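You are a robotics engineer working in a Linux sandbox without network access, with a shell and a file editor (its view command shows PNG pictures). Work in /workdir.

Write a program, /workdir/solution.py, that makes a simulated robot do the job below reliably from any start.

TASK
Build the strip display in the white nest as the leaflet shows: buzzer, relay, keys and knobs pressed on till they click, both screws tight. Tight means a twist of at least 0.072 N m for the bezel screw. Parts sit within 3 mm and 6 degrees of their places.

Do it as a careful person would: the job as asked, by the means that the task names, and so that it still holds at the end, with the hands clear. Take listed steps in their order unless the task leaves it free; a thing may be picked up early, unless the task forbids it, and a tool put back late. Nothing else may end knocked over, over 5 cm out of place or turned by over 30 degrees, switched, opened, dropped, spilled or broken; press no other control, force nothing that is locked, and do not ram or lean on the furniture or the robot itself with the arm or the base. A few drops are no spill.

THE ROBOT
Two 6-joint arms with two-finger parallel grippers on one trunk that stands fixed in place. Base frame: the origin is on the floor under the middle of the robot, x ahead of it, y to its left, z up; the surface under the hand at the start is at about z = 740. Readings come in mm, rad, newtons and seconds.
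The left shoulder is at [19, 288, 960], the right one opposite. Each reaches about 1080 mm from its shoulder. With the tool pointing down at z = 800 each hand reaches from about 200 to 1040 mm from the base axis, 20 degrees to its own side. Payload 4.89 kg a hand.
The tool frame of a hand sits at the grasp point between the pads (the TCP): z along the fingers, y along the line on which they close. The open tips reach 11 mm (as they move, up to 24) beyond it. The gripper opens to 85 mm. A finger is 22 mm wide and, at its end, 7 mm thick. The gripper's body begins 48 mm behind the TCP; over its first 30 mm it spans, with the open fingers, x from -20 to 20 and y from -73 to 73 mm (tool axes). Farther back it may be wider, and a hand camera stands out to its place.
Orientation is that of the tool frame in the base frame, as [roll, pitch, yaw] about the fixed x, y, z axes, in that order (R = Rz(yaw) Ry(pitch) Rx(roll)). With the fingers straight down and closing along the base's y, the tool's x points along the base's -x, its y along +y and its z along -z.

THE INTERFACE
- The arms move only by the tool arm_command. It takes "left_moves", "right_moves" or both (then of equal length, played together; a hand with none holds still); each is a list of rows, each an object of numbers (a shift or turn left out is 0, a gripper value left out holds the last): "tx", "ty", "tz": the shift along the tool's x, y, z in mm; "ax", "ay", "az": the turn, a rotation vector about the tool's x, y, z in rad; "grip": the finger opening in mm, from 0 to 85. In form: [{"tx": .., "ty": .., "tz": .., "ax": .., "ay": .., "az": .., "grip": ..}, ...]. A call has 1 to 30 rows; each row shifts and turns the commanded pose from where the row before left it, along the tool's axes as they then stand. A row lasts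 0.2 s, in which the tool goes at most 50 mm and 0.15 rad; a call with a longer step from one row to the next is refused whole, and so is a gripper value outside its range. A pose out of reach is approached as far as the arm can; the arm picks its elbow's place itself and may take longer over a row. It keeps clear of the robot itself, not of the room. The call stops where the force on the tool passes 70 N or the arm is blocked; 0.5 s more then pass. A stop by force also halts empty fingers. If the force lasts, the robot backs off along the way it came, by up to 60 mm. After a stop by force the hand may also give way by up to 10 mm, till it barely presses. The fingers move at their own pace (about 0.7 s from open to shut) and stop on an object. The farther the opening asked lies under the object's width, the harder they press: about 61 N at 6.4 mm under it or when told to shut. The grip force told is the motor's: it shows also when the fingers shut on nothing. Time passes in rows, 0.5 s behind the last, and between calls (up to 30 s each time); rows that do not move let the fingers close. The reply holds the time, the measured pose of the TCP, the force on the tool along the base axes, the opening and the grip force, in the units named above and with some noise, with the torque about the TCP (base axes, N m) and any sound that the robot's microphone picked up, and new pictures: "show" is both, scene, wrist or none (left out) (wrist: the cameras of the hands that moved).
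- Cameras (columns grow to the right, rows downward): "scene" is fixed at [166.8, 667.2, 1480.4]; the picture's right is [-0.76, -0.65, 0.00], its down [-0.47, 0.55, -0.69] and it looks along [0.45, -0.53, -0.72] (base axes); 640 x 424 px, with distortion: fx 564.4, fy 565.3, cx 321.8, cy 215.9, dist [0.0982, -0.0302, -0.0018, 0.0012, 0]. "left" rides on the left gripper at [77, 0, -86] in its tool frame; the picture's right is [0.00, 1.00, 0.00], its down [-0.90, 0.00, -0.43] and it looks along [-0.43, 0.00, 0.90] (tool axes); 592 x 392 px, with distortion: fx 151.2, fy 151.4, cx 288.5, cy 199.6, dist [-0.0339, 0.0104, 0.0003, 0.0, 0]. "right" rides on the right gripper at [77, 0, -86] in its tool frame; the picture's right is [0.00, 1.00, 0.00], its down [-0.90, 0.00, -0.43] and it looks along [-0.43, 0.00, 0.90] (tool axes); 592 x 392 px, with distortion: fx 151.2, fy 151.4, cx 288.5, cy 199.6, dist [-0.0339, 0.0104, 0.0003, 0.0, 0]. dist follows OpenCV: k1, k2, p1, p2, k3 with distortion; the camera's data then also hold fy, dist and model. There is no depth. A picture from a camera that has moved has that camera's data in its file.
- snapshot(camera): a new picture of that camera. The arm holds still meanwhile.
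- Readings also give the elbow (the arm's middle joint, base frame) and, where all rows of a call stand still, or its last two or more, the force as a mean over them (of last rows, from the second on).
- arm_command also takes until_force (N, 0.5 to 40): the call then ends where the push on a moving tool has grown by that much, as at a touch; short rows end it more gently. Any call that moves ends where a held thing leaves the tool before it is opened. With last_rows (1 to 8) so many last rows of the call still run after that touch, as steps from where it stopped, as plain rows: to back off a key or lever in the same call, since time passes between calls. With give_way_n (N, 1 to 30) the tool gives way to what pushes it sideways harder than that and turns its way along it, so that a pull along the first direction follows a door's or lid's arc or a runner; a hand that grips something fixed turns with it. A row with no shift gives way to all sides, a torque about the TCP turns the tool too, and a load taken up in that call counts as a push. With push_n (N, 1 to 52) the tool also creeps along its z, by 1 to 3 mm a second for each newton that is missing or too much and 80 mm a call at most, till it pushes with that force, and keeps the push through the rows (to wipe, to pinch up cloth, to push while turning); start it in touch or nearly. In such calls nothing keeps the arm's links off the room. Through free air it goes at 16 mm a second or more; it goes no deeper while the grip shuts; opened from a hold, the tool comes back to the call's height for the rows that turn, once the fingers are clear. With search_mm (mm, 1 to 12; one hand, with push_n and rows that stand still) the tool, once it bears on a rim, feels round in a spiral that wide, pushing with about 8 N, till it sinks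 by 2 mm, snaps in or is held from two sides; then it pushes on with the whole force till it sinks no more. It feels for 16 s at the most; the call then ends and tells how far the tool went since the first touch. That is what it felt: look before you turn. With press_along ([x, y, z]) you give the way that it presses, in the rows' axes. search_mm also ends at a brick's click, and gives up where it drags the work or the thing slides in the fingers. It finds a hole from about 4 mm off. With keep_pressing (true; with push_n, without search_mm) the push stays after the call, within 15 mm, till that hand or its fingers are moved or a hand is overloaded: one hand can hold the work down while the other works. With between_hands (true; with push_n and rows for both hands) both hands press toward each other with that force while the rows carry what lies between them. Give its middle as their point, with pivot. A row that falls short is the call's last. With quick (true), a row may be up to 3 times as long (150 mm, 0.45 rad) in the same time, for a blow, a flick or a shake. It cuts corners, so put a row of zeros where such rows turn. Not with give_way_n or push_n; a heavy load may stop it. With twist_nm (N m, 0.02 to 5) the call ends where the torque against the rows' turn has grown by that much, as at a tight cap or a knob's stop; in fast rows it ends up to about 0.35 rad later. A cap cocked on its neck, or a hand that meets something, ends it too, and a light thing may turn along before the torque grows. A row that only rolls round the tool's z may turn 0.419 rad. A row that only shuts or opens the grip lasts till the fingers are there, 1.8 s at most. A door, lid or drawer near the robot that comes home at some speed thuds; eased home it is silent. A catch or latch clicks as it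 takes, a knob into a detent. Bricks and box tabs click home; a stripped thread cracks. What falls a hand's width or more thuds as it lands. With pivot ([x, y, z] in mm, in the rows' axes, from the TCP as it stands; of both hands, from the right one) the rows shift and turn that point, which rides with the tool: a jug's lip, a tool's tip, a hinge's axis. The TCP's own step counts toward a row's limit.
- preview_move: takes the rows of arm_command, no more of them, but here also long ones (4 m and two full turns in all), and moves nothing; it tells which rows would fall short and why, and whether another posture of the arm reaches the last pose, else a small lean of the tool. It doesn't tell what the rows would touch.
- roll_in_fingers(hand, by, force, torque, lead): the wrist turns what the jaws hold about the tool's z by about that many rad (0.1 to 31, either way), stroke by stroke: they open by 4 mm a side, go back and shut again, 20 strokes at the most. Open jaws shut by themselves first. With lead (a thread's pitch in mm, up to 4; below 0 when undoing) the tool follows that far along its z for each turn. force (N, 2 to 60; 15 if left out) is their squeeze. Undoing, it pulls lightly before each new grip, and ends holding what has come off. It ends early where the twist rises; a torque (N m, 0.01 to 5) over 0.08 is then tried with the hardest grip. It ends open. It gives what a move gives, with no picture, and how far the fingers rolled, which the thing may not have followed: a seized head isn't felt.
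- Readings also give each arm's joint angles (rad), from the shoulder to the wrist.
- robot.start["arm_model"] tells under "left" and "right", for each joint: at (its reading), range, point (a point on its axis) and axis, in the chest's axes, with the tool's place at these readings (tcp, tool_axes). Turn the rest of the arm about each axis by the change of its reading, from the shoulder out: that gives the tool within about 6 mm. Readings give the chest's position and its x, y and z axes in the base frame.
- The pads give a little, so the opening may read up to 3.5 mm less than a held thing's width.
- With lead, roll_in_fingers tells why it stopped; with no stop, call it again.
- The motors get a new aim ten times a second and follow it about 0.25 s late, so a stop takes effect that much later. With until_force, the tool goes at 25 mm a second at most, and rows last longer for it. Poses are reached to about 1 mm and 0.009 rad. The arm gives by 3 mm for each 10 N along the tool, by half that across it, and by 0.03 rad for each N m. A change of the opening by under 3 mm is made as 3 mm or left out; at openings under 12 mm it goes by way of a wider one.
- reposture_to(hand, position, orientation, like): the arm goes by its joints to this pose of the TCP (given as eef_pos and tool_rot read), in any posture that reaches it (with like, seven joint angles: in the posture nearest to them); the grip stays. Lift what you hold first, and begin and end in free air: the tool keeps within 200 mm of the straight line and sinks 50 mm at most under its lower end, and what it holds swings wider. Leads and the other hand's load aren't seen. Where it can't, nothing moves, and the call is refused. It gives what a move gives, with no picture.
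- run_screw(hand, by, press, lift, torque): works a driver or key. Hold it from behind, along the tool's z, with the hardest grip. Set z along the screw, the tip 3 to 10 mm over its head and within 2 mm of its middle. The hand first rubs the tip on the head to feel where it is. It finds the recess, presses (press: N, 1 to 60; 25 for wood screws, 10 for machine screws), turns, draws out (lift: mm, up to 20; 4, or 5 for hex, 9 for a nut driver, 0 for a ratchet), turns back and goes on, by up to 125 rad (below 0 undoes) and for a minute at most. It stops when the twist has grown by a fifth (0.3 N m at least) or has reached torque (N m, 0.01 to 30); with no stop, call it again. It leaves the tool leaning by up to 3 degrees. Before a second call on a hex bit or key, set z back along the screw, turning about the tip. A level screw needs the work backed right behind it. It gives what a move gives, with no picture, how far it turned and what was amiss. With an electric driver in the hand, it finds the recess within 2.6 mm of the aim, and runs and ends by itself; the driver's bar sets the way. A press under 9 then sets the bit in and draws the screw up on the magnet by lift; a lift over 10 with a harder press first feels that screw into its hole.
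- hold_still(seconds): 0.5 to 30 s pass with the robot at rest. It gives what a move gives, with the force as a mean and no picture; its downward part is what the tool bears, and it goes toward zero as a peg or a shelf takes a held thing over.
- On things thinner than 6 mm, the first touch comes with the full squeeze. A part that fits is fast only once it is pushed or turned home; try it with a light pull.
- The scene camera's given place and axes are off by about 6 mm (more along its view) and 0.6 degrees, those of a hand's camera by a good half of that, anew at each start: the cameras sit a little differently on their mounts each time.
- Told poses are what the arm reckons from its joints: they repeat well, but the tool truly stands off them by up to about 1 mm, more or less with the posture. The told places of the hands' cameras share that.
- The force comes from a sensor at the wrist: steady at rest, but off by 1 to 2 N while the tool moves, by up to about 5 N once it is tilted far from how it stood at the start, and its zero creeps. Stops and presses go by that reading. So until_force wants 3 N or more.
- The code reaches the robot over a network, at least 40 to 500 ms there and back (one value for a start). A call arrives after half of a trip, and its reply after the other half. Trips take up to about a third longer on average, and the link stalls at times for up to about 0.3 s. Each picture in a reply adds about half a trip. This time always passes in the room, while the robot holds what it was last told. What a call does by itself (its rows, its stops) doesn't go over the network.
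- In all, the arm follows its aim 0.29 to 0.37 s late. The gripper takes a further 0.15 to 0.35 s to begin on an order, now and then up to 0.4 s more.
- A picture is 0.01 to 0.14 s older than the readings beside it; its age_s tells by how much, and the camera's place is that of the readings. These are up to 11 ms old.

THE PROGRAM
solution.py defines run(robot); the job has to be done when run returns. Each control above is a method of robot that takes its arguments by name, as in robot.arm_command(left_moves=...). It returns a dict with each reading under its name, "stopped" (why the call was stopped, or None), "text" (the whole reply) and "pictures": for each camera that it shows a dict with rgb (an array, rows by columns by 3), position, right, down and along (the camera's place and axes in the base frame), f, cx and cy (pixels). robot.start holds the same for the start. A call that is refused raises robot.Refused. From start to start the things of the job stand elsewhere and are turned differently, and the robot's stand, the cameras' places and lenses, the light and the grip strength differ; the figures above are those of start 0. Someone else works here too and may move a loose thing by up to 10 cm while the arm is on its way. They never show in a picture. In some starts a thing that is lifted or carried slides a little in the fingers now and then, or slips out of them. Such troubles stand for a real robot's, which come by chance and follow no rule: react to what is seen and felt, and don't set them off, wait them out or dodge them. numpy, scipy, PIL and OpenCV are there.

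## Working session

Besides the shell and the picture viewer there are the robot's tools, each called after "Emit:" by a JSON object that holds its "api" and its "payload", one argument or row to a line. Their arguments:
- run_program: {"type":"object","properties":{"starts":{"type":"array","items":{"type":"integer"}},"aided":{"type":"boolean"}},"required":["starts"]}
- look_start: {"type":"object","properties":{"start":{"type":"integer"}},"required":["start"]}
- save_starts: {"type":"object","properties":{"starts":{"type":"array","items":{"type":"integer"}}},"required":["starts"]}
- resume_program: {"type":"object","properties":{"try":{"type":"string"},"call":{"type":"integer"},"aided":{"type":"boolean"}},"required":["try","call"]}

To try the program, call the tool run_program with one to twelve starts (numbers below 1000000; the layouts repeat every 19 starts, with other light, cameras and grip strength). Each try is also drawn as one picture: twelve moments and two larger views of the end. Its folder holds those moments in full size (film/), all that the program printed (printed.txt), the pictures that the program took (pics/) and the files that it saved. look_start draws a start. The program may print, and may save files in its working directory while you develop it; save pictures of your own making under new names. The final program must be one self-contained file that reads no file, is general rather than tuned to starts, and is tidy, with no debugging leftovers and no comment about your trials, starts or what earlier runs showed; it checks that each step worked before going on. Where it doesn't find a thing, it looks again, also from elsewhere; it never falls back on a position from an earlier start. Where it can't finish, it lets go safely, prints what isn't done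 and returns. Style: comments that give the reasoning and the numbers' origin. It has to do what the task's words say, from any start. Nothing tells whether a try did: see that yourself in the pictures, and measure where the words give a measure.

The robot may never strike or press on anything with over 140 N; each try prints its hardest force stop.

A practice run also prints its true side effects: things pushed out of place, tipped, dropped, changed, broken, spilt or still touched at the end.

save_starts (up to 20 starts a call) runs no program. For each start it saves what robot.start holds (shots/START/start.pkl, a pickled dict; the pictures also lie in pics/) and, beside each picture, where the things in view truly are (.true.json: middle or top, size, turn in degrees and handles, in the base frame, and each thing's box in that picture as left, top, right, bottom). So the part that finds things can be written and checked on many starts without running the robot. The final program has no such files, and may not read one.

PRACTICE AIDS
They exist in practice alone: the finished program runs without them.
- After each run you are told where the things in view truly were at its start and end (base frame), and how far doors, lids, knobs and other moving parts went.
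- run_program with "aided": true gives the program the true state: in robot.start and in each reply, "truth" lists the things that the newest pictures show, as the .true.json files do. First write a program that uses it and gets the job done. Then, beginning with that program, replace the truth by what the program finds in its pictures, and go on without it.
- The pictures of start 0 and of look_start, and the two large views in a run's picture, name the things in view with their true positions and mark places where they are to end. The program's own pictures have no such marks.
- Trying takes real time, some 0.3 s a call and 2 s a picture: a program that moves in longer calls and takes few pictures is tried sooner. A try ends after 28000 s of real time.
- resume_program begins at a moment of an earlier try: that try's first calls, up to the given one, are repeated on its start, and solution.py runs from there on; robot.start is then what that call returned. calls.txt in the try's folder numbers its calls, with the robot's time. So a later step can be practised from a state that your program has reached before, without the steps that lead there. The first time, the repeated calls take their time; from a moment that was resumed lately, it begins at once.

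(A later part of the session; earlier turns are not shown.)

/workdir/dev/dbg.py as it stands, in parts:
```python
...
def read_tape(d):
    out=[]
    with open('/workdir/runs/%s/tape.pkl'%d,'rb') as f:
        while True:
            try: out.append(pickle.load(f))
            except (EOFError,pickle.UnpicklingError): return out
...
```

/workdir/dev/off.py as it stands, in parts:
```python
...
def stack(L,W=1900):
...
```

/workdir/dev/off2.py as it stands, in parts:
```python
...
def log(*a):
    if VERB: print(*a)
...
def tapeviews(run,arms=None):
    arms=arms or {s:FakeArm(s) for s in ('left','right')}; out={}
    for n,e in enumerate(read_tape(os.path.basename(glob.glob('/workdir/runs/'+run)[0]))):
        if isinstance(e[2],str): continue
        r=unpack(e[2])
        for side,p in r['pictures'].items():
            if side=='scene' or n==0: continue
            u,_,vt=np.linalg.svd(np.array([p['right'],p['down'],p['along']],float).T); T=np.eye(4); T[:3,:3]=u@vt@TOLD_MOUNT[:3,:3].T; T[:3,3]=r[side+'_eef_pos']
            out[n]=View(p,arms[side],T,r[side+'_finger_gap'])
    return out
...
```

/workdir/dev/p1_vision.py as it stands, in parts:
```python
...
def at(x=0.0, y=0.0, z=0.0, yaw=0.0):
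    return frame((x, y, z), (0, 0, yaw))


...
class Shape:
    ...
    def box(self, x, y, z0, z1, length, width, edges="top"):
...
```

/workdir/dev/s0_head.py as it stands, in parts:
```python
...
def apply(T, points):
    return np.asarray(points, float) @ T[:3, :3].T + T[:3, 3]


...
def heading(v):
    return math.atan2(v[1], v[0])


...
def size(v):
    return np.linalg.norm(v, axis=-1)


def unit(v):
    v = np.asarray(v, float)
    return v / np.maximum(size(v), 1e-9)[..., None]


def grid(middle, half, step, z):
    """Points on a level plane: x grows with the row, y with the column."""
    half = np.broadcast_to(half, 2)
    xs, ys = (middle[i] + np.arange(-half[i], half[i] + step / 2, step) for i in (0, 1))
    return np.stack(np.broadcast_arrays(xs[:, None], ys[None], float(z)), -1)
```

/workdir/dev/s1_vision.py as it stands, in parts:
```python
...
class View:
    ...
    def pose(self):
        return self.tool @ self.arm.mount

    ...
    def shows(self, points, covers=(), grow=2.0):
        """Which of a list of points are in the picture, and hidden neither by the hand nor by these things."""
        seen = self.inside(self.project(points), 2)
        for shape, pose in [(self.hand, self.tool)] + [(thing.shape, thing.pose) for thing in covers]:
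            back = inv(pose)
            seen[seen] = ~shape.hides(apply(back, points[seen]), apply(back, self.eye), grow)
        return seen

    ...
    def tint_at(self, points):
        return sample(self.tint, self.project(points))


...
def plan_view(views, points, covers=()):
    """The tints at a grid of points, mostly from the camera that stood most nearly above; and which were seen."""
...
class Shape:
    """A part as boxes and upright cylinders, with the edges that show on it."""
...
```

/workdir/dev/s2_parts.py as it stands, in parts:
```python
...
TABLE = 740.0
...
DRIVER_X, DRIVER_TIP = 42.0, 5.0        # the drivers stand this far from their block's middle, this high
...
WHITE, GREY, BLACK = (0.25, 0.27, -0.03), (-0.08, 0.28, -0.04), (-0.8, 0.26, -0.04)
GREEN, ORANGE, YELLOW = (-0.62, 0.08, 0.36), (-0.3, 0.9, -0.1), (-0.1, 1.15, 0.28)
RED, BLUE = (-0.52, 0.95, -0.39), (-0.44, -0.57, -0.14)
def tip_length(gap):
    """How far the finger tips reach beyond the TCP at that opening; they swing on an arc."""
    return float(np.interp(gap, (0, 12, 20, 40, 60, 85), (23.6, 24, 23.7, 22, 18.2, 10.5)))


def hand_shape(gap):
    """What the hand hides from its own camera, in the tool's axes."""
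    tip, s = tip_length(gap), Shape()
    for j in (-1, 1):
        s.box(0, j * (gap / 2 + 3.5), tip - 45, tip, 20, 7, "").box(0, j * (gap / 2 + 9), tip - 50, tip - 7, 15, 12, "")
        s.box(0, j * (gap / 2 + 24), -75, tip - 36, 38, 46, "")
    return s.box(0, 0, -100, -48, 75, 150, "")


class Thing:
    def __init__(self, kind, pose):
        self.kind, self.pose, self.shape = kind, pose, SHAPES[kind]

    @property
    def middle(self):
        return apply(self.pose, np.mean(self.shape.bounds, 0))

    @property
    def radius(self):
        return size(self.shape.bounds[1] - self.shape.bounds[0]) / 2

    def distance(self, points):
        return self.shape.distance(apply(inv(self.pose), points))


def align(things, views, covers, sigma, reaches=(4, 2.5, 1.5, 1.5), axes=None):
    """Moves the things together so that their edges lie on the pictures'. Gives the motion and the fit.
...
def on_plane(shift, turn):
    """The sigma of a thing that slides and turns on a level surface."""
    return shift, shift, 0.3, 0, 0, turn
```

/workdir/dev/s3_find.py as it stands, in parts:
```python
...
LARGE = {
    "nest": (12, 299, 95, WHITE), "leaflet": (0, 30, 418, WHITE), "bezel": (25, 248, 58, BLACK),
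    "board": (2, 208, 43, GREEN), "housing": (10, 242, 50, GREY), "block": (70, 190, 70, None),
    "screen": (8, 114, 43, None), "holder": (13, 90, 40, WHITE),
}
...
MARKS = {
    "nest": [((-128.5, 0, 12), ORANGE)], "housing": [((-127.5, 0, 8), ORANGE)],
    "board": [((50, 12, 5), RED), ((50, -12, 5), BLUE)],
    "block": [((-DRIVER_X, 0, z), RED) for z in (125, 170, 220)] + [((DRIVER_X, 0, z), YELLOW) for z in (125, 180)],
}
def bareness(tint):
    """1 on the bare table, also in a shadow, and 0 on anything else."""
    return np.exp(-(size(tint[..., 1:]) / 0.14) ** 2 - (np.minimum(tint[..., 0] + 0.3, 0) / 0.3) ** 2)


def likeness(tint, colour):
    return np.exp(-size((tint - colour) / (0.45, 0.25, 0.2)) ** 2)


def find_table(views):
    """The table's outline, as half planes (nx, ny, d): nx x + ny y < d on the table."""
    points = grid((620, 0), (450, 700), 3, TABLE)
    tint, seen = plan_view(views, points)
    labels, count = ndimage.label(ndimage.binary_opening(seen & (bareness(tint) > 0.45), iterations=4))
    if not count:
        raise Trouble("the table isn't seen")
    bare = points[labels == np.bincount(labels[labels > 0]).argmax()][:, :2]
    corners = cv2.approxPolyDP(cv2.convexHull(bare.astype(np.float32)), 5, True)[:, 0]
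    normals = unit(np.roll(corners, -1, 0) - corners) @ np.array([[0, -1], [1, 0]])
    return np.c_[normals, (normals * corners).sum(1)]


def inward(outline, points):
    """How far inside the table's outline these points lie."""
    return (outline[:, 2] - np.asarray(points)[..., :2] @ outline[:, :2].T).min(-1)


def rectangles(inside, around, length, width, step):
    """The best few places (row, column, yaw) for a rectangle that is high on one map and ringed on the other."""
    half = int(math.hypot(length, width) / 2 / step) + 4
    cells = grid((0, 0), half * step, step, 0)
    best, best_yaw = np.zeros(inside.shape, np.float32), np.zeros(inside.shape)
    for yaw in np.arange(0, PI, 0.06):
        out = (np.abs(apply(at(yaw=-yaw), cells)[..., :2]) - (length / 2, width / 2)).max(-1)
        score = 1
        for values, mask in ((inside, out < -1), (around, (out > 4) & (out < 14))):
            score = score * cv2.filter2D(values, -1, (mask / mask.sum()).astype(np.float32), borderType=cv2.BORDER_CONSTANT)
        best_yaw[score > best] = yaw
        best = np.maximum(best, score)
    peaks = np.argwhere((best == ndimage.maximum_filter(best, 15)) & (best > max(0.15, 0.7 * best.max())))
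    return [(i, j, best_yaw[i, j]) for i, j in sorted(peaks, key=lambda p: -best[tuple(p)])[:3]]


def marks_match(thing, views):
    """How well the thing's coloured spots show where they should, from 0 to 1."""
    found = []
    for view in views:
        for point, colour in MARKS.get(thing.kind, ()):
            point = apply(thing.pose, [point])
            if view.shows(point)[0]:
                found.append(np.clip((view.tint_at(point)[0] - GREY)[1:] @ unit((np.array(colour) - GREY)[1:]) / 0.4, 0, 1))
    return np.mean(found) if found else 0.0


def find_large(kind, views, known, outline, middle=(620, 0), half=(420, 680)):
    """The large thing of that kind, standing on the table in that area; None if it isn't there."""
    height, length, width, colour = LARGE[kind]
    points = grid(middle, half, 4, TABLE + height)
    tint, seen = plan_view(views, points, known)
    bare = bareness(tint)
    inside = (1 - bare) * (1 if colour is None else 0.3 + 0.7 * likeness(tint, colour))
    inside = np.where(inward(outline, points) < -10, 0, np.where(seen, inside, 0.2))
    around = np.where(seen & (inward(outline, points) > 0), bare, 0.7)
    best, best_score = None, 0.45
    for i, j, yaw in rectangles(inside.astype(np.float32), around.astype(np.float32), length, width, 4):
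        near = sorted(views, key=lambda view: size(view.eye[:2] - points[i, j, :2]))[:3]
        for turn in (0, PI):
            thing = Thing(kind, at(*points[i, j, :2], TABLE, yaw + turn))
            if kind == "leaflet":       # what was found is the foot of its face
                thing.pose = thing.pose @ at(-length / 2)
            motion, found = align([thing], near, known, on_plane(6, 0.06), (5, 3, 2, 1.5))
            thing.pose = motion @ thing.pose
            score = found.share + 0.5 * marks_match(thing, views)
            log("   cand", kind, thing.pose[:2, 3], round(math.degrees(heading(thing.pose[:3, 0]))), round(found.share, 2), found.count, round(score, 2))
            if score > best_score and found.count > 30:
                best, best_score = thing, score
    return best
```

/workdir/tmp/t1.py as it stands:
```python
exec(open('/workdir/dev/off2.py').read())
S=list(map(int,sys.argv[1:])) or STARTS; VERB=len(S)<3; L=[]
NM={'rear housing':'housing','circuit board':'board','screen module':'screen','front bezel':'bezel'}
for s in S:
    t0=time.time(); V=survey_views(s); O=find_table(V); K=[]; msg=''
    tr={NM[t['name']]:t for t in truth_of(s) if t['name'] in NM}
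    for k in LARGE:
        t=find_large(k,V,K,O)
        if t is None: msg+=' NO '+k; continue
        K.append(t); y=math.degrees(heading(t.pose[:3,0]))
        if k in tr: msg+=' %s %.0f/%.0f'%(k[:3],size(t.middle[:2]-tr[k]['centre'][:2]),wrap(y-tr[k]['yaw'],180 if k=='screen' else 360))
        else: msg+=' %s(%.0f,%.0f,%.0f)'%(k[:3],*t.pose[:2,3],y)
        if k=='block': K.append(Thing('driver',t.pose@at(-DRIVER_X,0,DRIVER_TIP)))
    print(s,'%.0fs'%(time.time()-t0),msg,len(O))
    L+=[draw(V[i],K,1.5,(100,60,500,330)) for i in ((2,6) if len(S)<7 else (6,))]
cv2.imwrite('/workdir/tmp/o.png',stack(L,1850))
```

View /workdir/tmp/o.png

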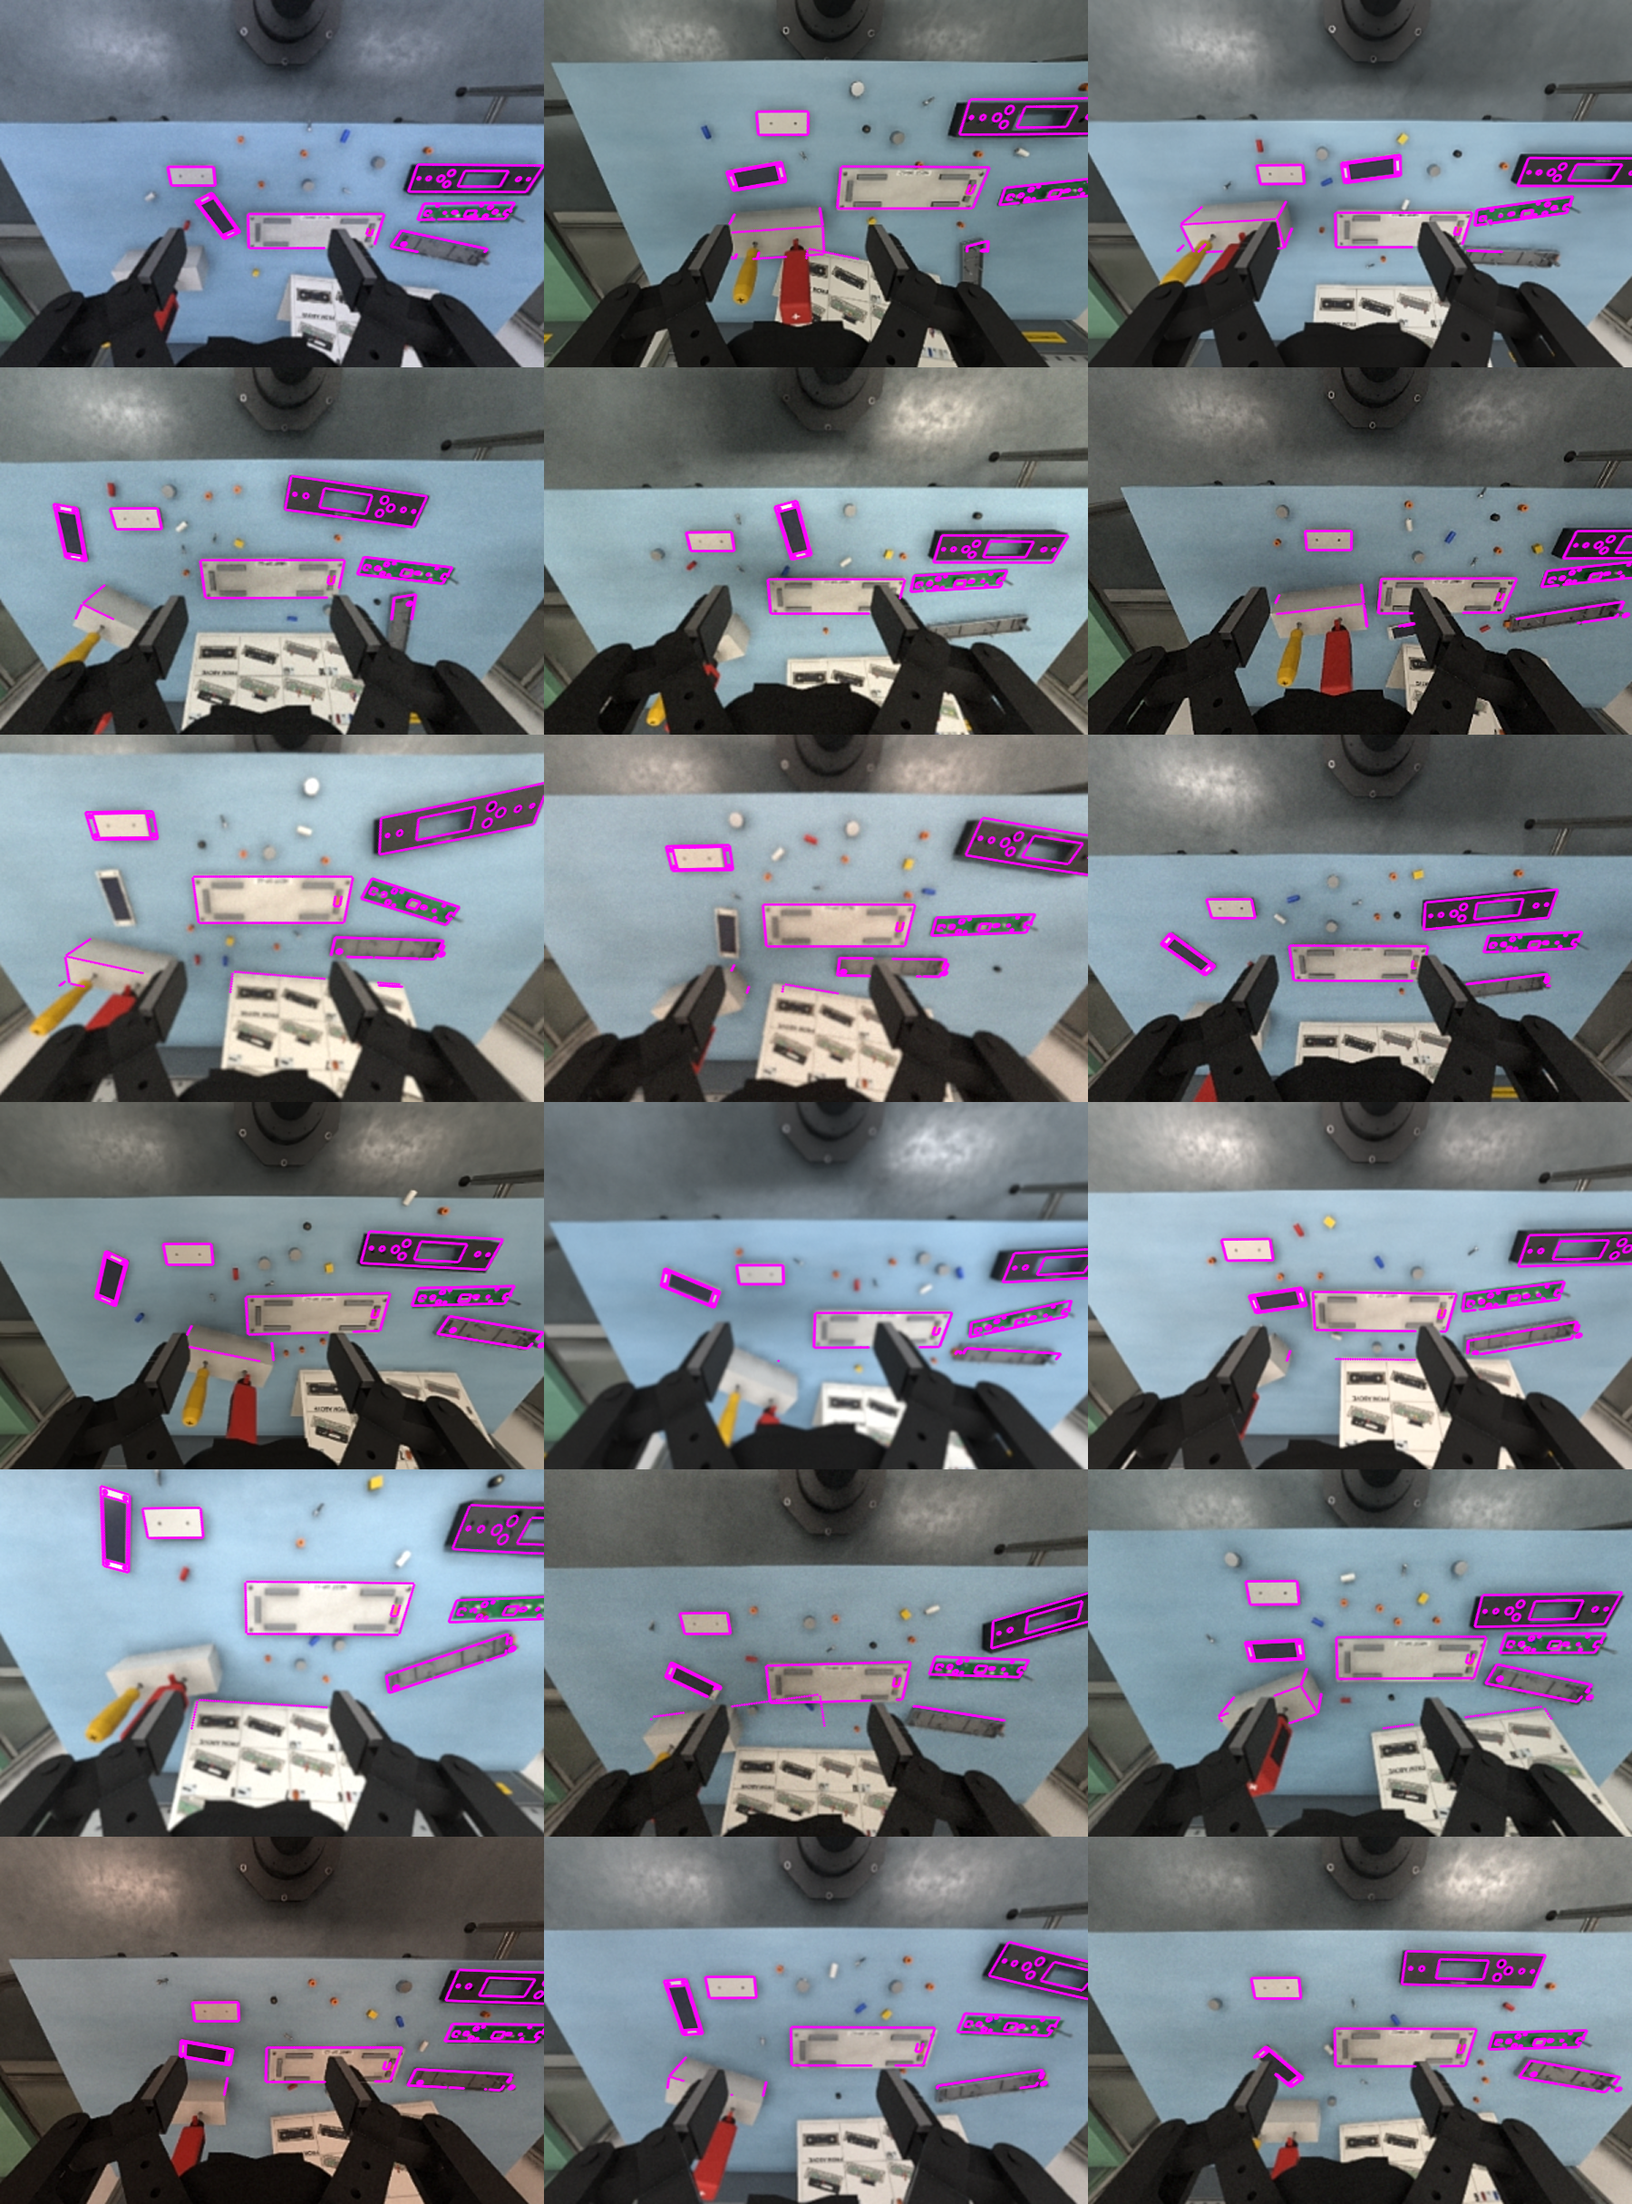

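```bash
cd /workdir && python3 - <<'E'
p='dev/s2_parts.py'; s=open(p).read()
a=s.index('def hand_shape'); b=s.index('class Thing')
s=s[:a]+'''def hand_shape(gap):
    """What the hand hides from its own camera, in the tool's axes: pads, links, knuckles and palm."""
    tip, s = tip_length(gap), Shape()
    for j in (-1, 1):
        s.box(0, j * (gap / 2 + 3.5), tip - 38, tip, 21, 7, "").box(0, j * (gap / 2 + 9), tip - 45, tip - 17, 15, 8, "")
        s.box(0, j * (gap / 2 + 7), tip - 55, tip - 38, 38, 14, "").box(0, j * (gap / 2 + 20), tip - 62, tip - 41, 27, 20, "")
        s.box(0, j * (gap / 4 + 28), -80, tip - 55, 38, gap / 2 + 16, "")
    return s.box(0, 0, -100, -56, 50, 70, "")


'''+s[b:]
open(p,'w').write(s)
E
cat > tmp/t2.py <<'E'
exec(open('/workdir/dev/off2.py').read())
V=tapeviews('015*'); T=read_tape('015_start0'); L=[]; done=set()
for n,v in V.items():
    gap=T[n][2][v.arm.side+'_finger_gap']; k=int(gap//15)
    if k in done: continue
    done.add(k)
    uv=np.stack(np.meshgrid(np.arange(592.),np.arange(392.)),-1).reshape(-1,1,2)
    d=cv2.undistortPoints(uv,np.array([[v.focal[0],0,v.centre[0]],[0,v.focal[1],v.centre[1]],[0,0,1]]),v.dist)[:,0]
    m=v.shows(apply(v.pose,np.c_[d,np.ones(len(d))]*400),grow=1).reshape(392,592)
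    im=(255*(v.rgb[...,::-1]/255)**.6).astype(np.uint8); im[m^ndimage.binary_erosion(m)]=(255,0,255); cv2.putText(im,str(gap),(5,25),0,.8,(0,255,255),2); L.append(im)
cv2.imwrite('tmp/o.png',stack(L,1800))
E
python3 tmp/t2.py
```

```text
(no output)
```

View /workdir/tmp/o.png

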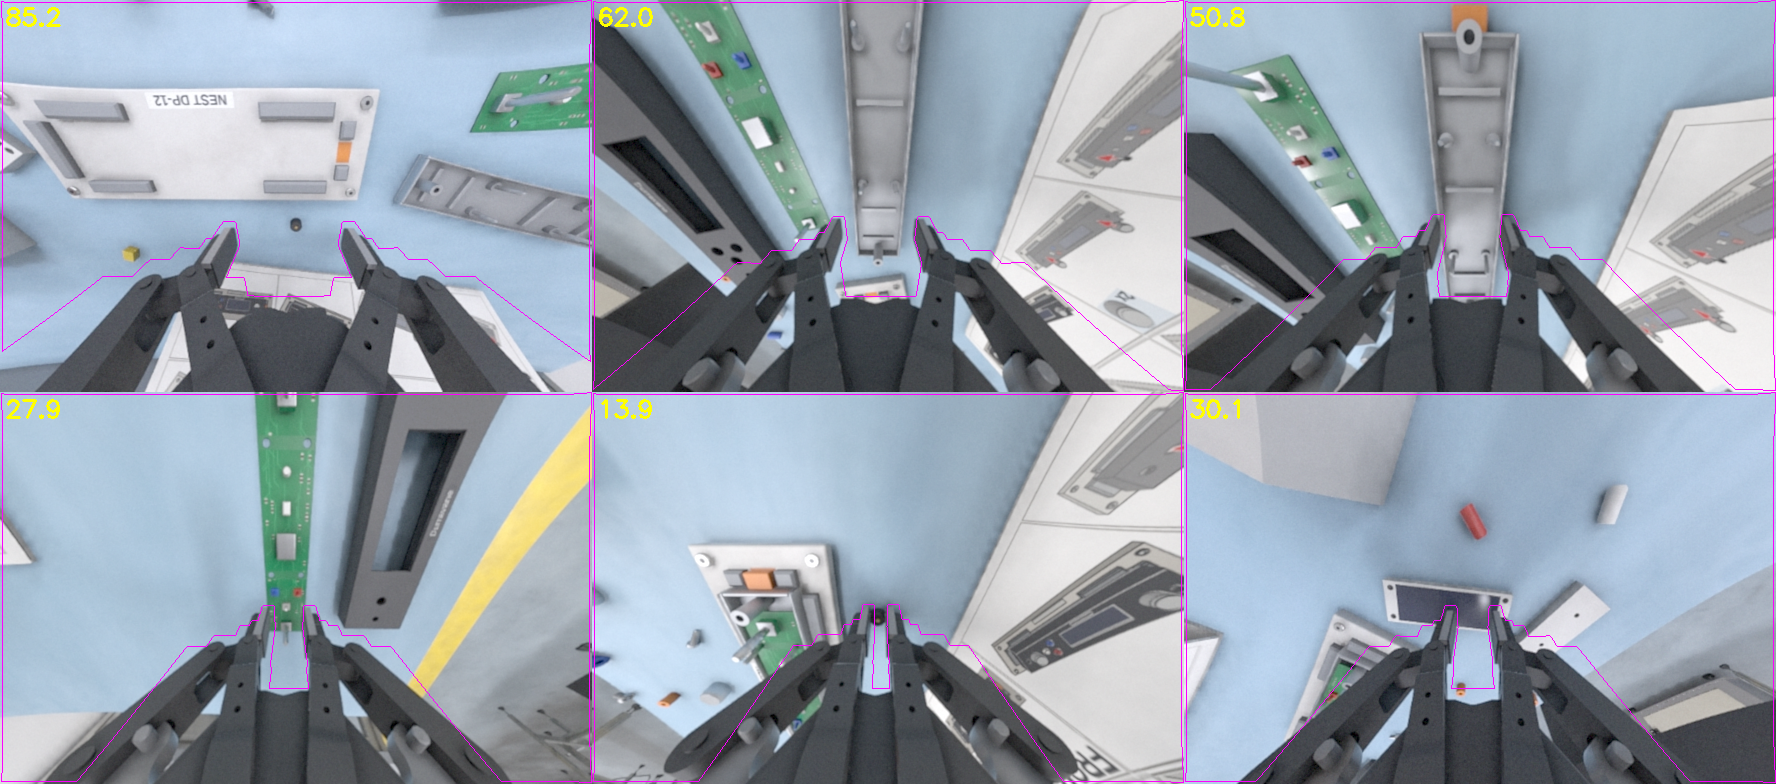

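```bash
cd /workdir && python3 - <<'E'
p='dev/s2_parts.py'; s=open(p).read()
s=s.replace('''s.box(0, j * (gap / 4 + 28), -80, tip - 55, 38, gap / 2 + 16, "")''','''s.box(0, j * (gap / 10 + 38), -80, tip - 57, 38, gap / 5 + 36, "")''').replace('s.box(0, j * (gap / 2 + 9), tip - 45','s.box(0, j * (gap / 2 + 9), tip - 45').replace("tip - 45, tip - 17, 15, 8","tip - 45, tip - 25, 15, 8")
open(p,'w').write(s)
p='dev/s3_find.py'; s=open(p).read()
a=s.index('def rectangles'); b=s.index('def marks_match')
s=s[:a]+'''def best_places(layers, cells, period):
    """The best few (score, row, column, yaw) for a pattern. layers: maps that are to be high, each with the
    function that says where, given points in the pattern's axes. cells: the maps' grid round the origin."""
    best, best_yaw = np.zeros(layers[0][0].shape, np.float32), np.zeros(layers[0][0].shape)
    for yaw in np.arange(0, period, 0.07):
        score, turned = 1, apply(at(yaw=-yaw), cells)[..., :2]
        for values, where in layers:
            mask = where(turned).astype(np.float32)
            score = score * cv2.filter2D(values.astype(np.float32), -1, mask / mask.sum(), borderType=cv2.BORDER_CONSTANT)
        best_yaw[score > best] = yaw
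        best = np.maximum(best, score)
    peaks = np.argwhere((best == ndimage.maximum_filter(best, 15)) & (best > max(0.06, 0.6 * best.max())))
    return sorted(((best[i, j], i, j, best_yaw[i, j]) for i, j in peaks), reverse=True)[:3]


'''+s[b:]
a=s.index('def find_large')
s=s[:a]+'''def find_large(kind, views, known, outline, middle=(620, 0), half=(420, 680)):
    """The large thing of that kind, standing on the table in that area; None if it isn't there."""
    height, length, width, colour = LARGE[kind]
    points = grid(middle, half, 4, TABLE + height)
    tint, seen = plan_view(views, points, known)
    bare, depth = bareness(tint), inward(outline, points)
    filled = (1 - bare) * (1 if colour is None else 0.3 + 0.7 * likeness(tint, colour))

    def outside(p):     # of the leaflet, only the foot of the face counts
        return (np.abs(p - (length / 2 if kind == "leaflet" else 0, 0)) - (length / 2, width / 2)).max(-1)

    def ring(p):
        return (np.abs(outside(p) - 9) < 5) & (p[..., 0] < (length if kind == "leaflet" else np.inf))

    layers = [(np.where(depth < -10, 0, np.where(seen, filled, 0.2)), lambda p: outside(p) < -1),
              (np.where(seen & (depth > 0), bare, 0.7), ring)]
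    if kind == "block":
        # Only where a driver stands does its colour show at every height.
        levels = [plan_view(views, grid(middle, half, 4, TABLE + z))[0] for z in (125, 155, 185)]
        red, yellow = (np.mean([shows_colour(level, c) for level in levels], 0) for c in (RED, YELLOW))
        layers[1:] = [(red, lambda p: size(p + (DRIVER_X, 0)) < 20), (yellow, lambda p: size(p - (DRIVER_X, 0)) < 15)]
    cells = grid((0, 0), 4 * (math.hypot(length, width) // 8 + 6), 4, 0)
    best, best_score = None, 0.9
    for match, i, j, yaw in best_places(layers, cells, 2 * PI if kind in ("leaflet", "block") else PI):
        near = sorted(views, key=lambda view: size(view.eye[:2] - points[i, j, :2]))[:3]
        for turn in (0, PI) if kind in ("nest", "bezel", "board", "housing") else (0,):
            thing = Thing(kind, at(*points[i, j, :2], TABLE, yaw + turn))
            motion, found = align([thing], near, known, on_plane(6, 0.06), (5, 3, 2, 1.5))
            thing.pose = motion @ thing.pose
            score = match + found.share + 0.5 * marks_match(thing, near)
            log("   cand", kind, thing.pose[:2, 3], round(math.degrees(heading(thing.pose[:3, 0]))), round(match, 2), round(found.share, 2), found.count, round(score, 2))
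            if score > best_score and found.count > 30:
                best, best_score = thing, score
    return best


'''
a=s.index('def marks_match'); b=s.index('def find_large')
s=s[:a]+'''def marks_match(thing, views):
    """How well the thing's coloured spots show where they should, from 0 to 1."""
    spots = [(apply(thing.pose, [point]), colour) for point, colour in MARKS.get(thing.kind, ())]
    found = [shows_colour(view.tint_at(p)[0], colour) for view in views for p, colour in spots if view.shows(p)[0]]
    return np.mean(found) if found else 0.0


'''+s[b:]
s=s.replace('''def find_table''','''def shows_colour(tint, colour):
    """1 where the tint has that strong hue, however light or dark; 0 on grey and on other hues."""
    hue, wanted = (tint - GREY)[..., 1:], unit(np.subtract(colour, GREY)[1:])
    return np.clip(hue @ wanted / 0.35 - 0.2, 0, 1) * np.clip((unit(hue) @ wanted - 0.85) / 0.1, 0, 1) * (bareness(tint) < 0.3)


def find_table''')
s=s.replace('''    "screen": (8, 114, 43, None), "holder": (13, 90, 40, WHITE),''','''    "holder": (13, 90, 40, WHITE), "screen": (8, 114, 43, None),''')
open(p,'w').write(s)
E
sed -i 's/VERB=len(S)<3/VERB=len(S)<3 or os.environ.get("V")/; s/else (6,))/else (4,))/; s/draw(V\[i\],K,1.5,(100,60,500,330))/draw(V[i],K,1,(80,60,520,310))/' tmp/t1.py; V=1 python3 tmp/t1.py | grep -E -v "cand (nest|bezel|board|housing|screen|holder)"
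```

```text
   cand leaflet [802.45 165.93] -8 0.85 0.82 432 1.67
   cand block [ 730.37 -348.86] -85 0.97 0.86 440 2.26
0 8s  nes(638,1,-90) lea(802,166,-8) bez 1/-0 boa 2/-0 hou 3/-1 blo(730,-349,-85) hol(504,-258,90) scr 3/-0 11
   cand leaflet [748.65  82.63] -15 0.7 0.5 403 1.2
   cand leaflet [774.04 172.47] -15 0.54 0.42 440 0.96
   cand leaflet [ 824.41 -206.5 ] 72 0.47 0.48 281 0.95
   cand block [ 624.82 -180.93] -85 0.93 0.72 389 2.0
1 7s  nes(532,97,-90) lea(749,83,-15) bez 5/1 boa 4/0 hou 6/0 blo(625,-181,-85) hol(403,-163,90) scr 5/0 10
   cand leaflet [828.82   1.15] -1 0.89 0.94 380 1.84
   cand block [ 606.62 -349.57] -86 0.85 0.85 409 2.08
2 7s  nes(635,-1,-90) lea(829,1,-1) bez 1/-0 boa 1/0 hou 1/0 blo(607,-350,-86) hol(499,-257,90) scr 3/0 11
   cand leaflet [747.72 -72.41] 0 0.9 0.84 417 1.74
   cand leaflet [748.64  36.84] 0 0.62 0.7 417 1.32
   cand block [ 691.48 -420.98] -127 0.94 0.87 467 2.29
3 7s  nes(587,-98,-90) lea(748,-72,-0) bez 3/-0 boa 3/-0 hou 3/0 blo(691,-421,-127) hol(452,-359,90) scr 3/-0 9
   cand leaflet [842.21  39.43] 2 0.84 0.8 373 1.64
   cand block [ 757.63 -359.46] -67 0.99 0.92 474 2.3
4 7s  nes(634,-52,-90) lea(842,39,2) bez 3/-0 boa 4/-1 hou 2/0 blo(758,-359,-67) hol(500,-311,90) scr 2/-0 10
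   cand leaflet [820.83 231.66] -8 0.82 0.76 398 1.58
   cand block [ 654.91 -181.63] -81 0.96 0.91 417 2.26
5 7s  nes(632,98,-90) lea(821,232,-8) bez 4/1 boa 4/0 hou 3/1 blo(655,-182,-81) hol(498,-162,90) scr 4/-0 8
   cand leaflet [680.88  22.5 ] -5 0.8 0.7 416 1.5
   cand leaflet [ 765.68 -216.79] 73 0.58 0.43 276 1.01
   cand leaflet [941.96  92.92] -175 0.51 0.41 22 0.92
   cand block [ 632.32 -414.25] -105 0.95 0.81 441 2.12
6 7s  nes(484,-99,-90) lea(681,22,-5) bez 2/0 boa 2/-0 hou 2/-0 blo(632,-414,-105) hol(349,-359,90) scr 2/-0 9
   cand leaflet [739.55  14.8 ] -13 0.8 0.89 384 1.69
   cand leaflet [ 703.16 -142.89] -13 0.61 0.44 458 1.05
   cand block [ 708.77 -358.64] -67 0.99 0.88 437 2.28
7 7s  nes(537,-55,-90) lea(740,15,-13) bez 2/0 boa 2/0 hou 2/-0 blo(709,-359,-67) hol(402,-315,90) scr 6/0 9
   cand leaflet [831.78 -43.95] 0 0.91 0.85 381 1.76
   cand block [ 809.35 -425.93] -98 0.97 0.95 473 2.42
9 7s  nes(630,-100,-90) lea(832,-44,-0) bez 6/0 boa 6/-0 hou 6/-0 blo(809,-426,-98) hol(499,-358,90) scr 3/0 9
   cand leaflet [759.06 185.73] -3 0.84 0.91 436 1.75
   cand block [ 682.98 -197.1 ] -108 0.98 0.73 455 2.05
10 7s  nes(589,-2,-89) lea(759,186,-3) bez 5/0 boa 5/0 hou 6/0 blo(683,-197,-108) hol(455,-260,90) scr 5/-1 9
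   cand leaflet [836.97 137.37] -7 0.88 0.83 396 1.71
   cand block [ 765.18 -237.82] -123 0.99 0.64 458 2.07
11 7s  nes(630,50,-90) lea(837,137,-7) bez 6/0 boa 6/-0 hou 6/-0 blo(765,-238,-123) hol(497,-210,90) scr 3/0 10
   cand leaflet [727.13  69.56] -1 0.83 0.82 426 1.65
   cand leaflet [ 833.84 -143.74] 88 0.52 0.67 230 1.19
   cand block [ 719.71 -357.5 ] -60 1.0 0.83 445 2.21
12 7s  nes(584,-49,-91) lea(727,70,-1) bez 4/0 boa 3/-0 hou 4/0 blo(720,-357,-60) hol(445,-312,90) scr 6/0 9
   cand leaflet [658.72 -64.81] -5 0.82 0.58 404 1.41
   cand leaflet [858.47 -13.27] -167 0.56 0.46 144 1.02
   cand block [ 551.94 -303.73] -81 0.92 0.83 433 2.21
13 8s  nes(434,-2,-92) lea(659,-65,-5) bez 4/0 boa 4/0 hou 5/0 blo(552,-304,-81) hol(297,-262,90) scr 4/-0 9
   cand leaflet [791.66  16.71] -2 0.62 0.52 402 1.14
   cand leaflet [ 685.21 -438.65] 10 0.49 0.56 360 1.05
   cand leaflet [ 658.44 -282.18] 10 0.47 0.49 369 0.95
   cand block [ 709.18 -374.2 ] -80 0.99 0.85 453 2.24
14 8s  nes(592,-52,-90) lea(792,17,-2) bez 6/-0 boa 5/-0 hou 8/0 blo(709,-374,-80) hol(457,-312,90) scr 7/-0 11
   cand leaflet [699.13 143.25] 10 0.77 0.82 461 1.59
   cand leaflet [605.68 233.19] 167 0.49 0.4 318 0.89
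   cand leaflet [619.48 292.98] 168 0.49 0.41 244 0.9
   cand block [ 628.18 -285.5 ] -67 0.91 0.76 403 2.13
15 8s  nes(534,2,-90) lea(699,143,10) bez 3/0 boa 3/0 hou 4/1 blo(628,-286,-67) hol(402,-258,90) scr 3/-0 11
   cand leaflet [772.78 108.54] 8 0.77 0.81 441 1.58
   cand block [ 716.38 -295.06] -90 0.95 0.78 410 2.2
16 8s  nes(633,41,-90) lea(773,109,8) bez 8/0 boa 8/-1 hou 10/-0 blo(716,-295,-90) hol(503,-211,90) scr 3/0 8
   cand leaflet [797.11  67.34] 3 0.75 0.88 402 1.63
   cand leaflet [ 690.86 -202.16] -24 0.48 0.37 412 0.85
   cand block [ 679.9  -314.98] -112 0.94 0.81 386 2.21
17 8s  nes(582,-2,-90) lea(797,67,3) bez 3/0 boa 4/0 hou 3/-0 blo(680,-315,-112) hol(450,-260,90) scr 1/0 10
   cand leaflet [815.16  63.63] 6 0.77 0.93 395 1.7
   cand block [ 785.97 -290.66] -88 0.98 0.75 504 2.16
18 8s  nes(588,-2,-90) lea(815,64,6) bez 3/0 boa 3/-1 hou 3/0 blo(786,-291,-88) hol(455,-261,90) scr 3/1 9
```

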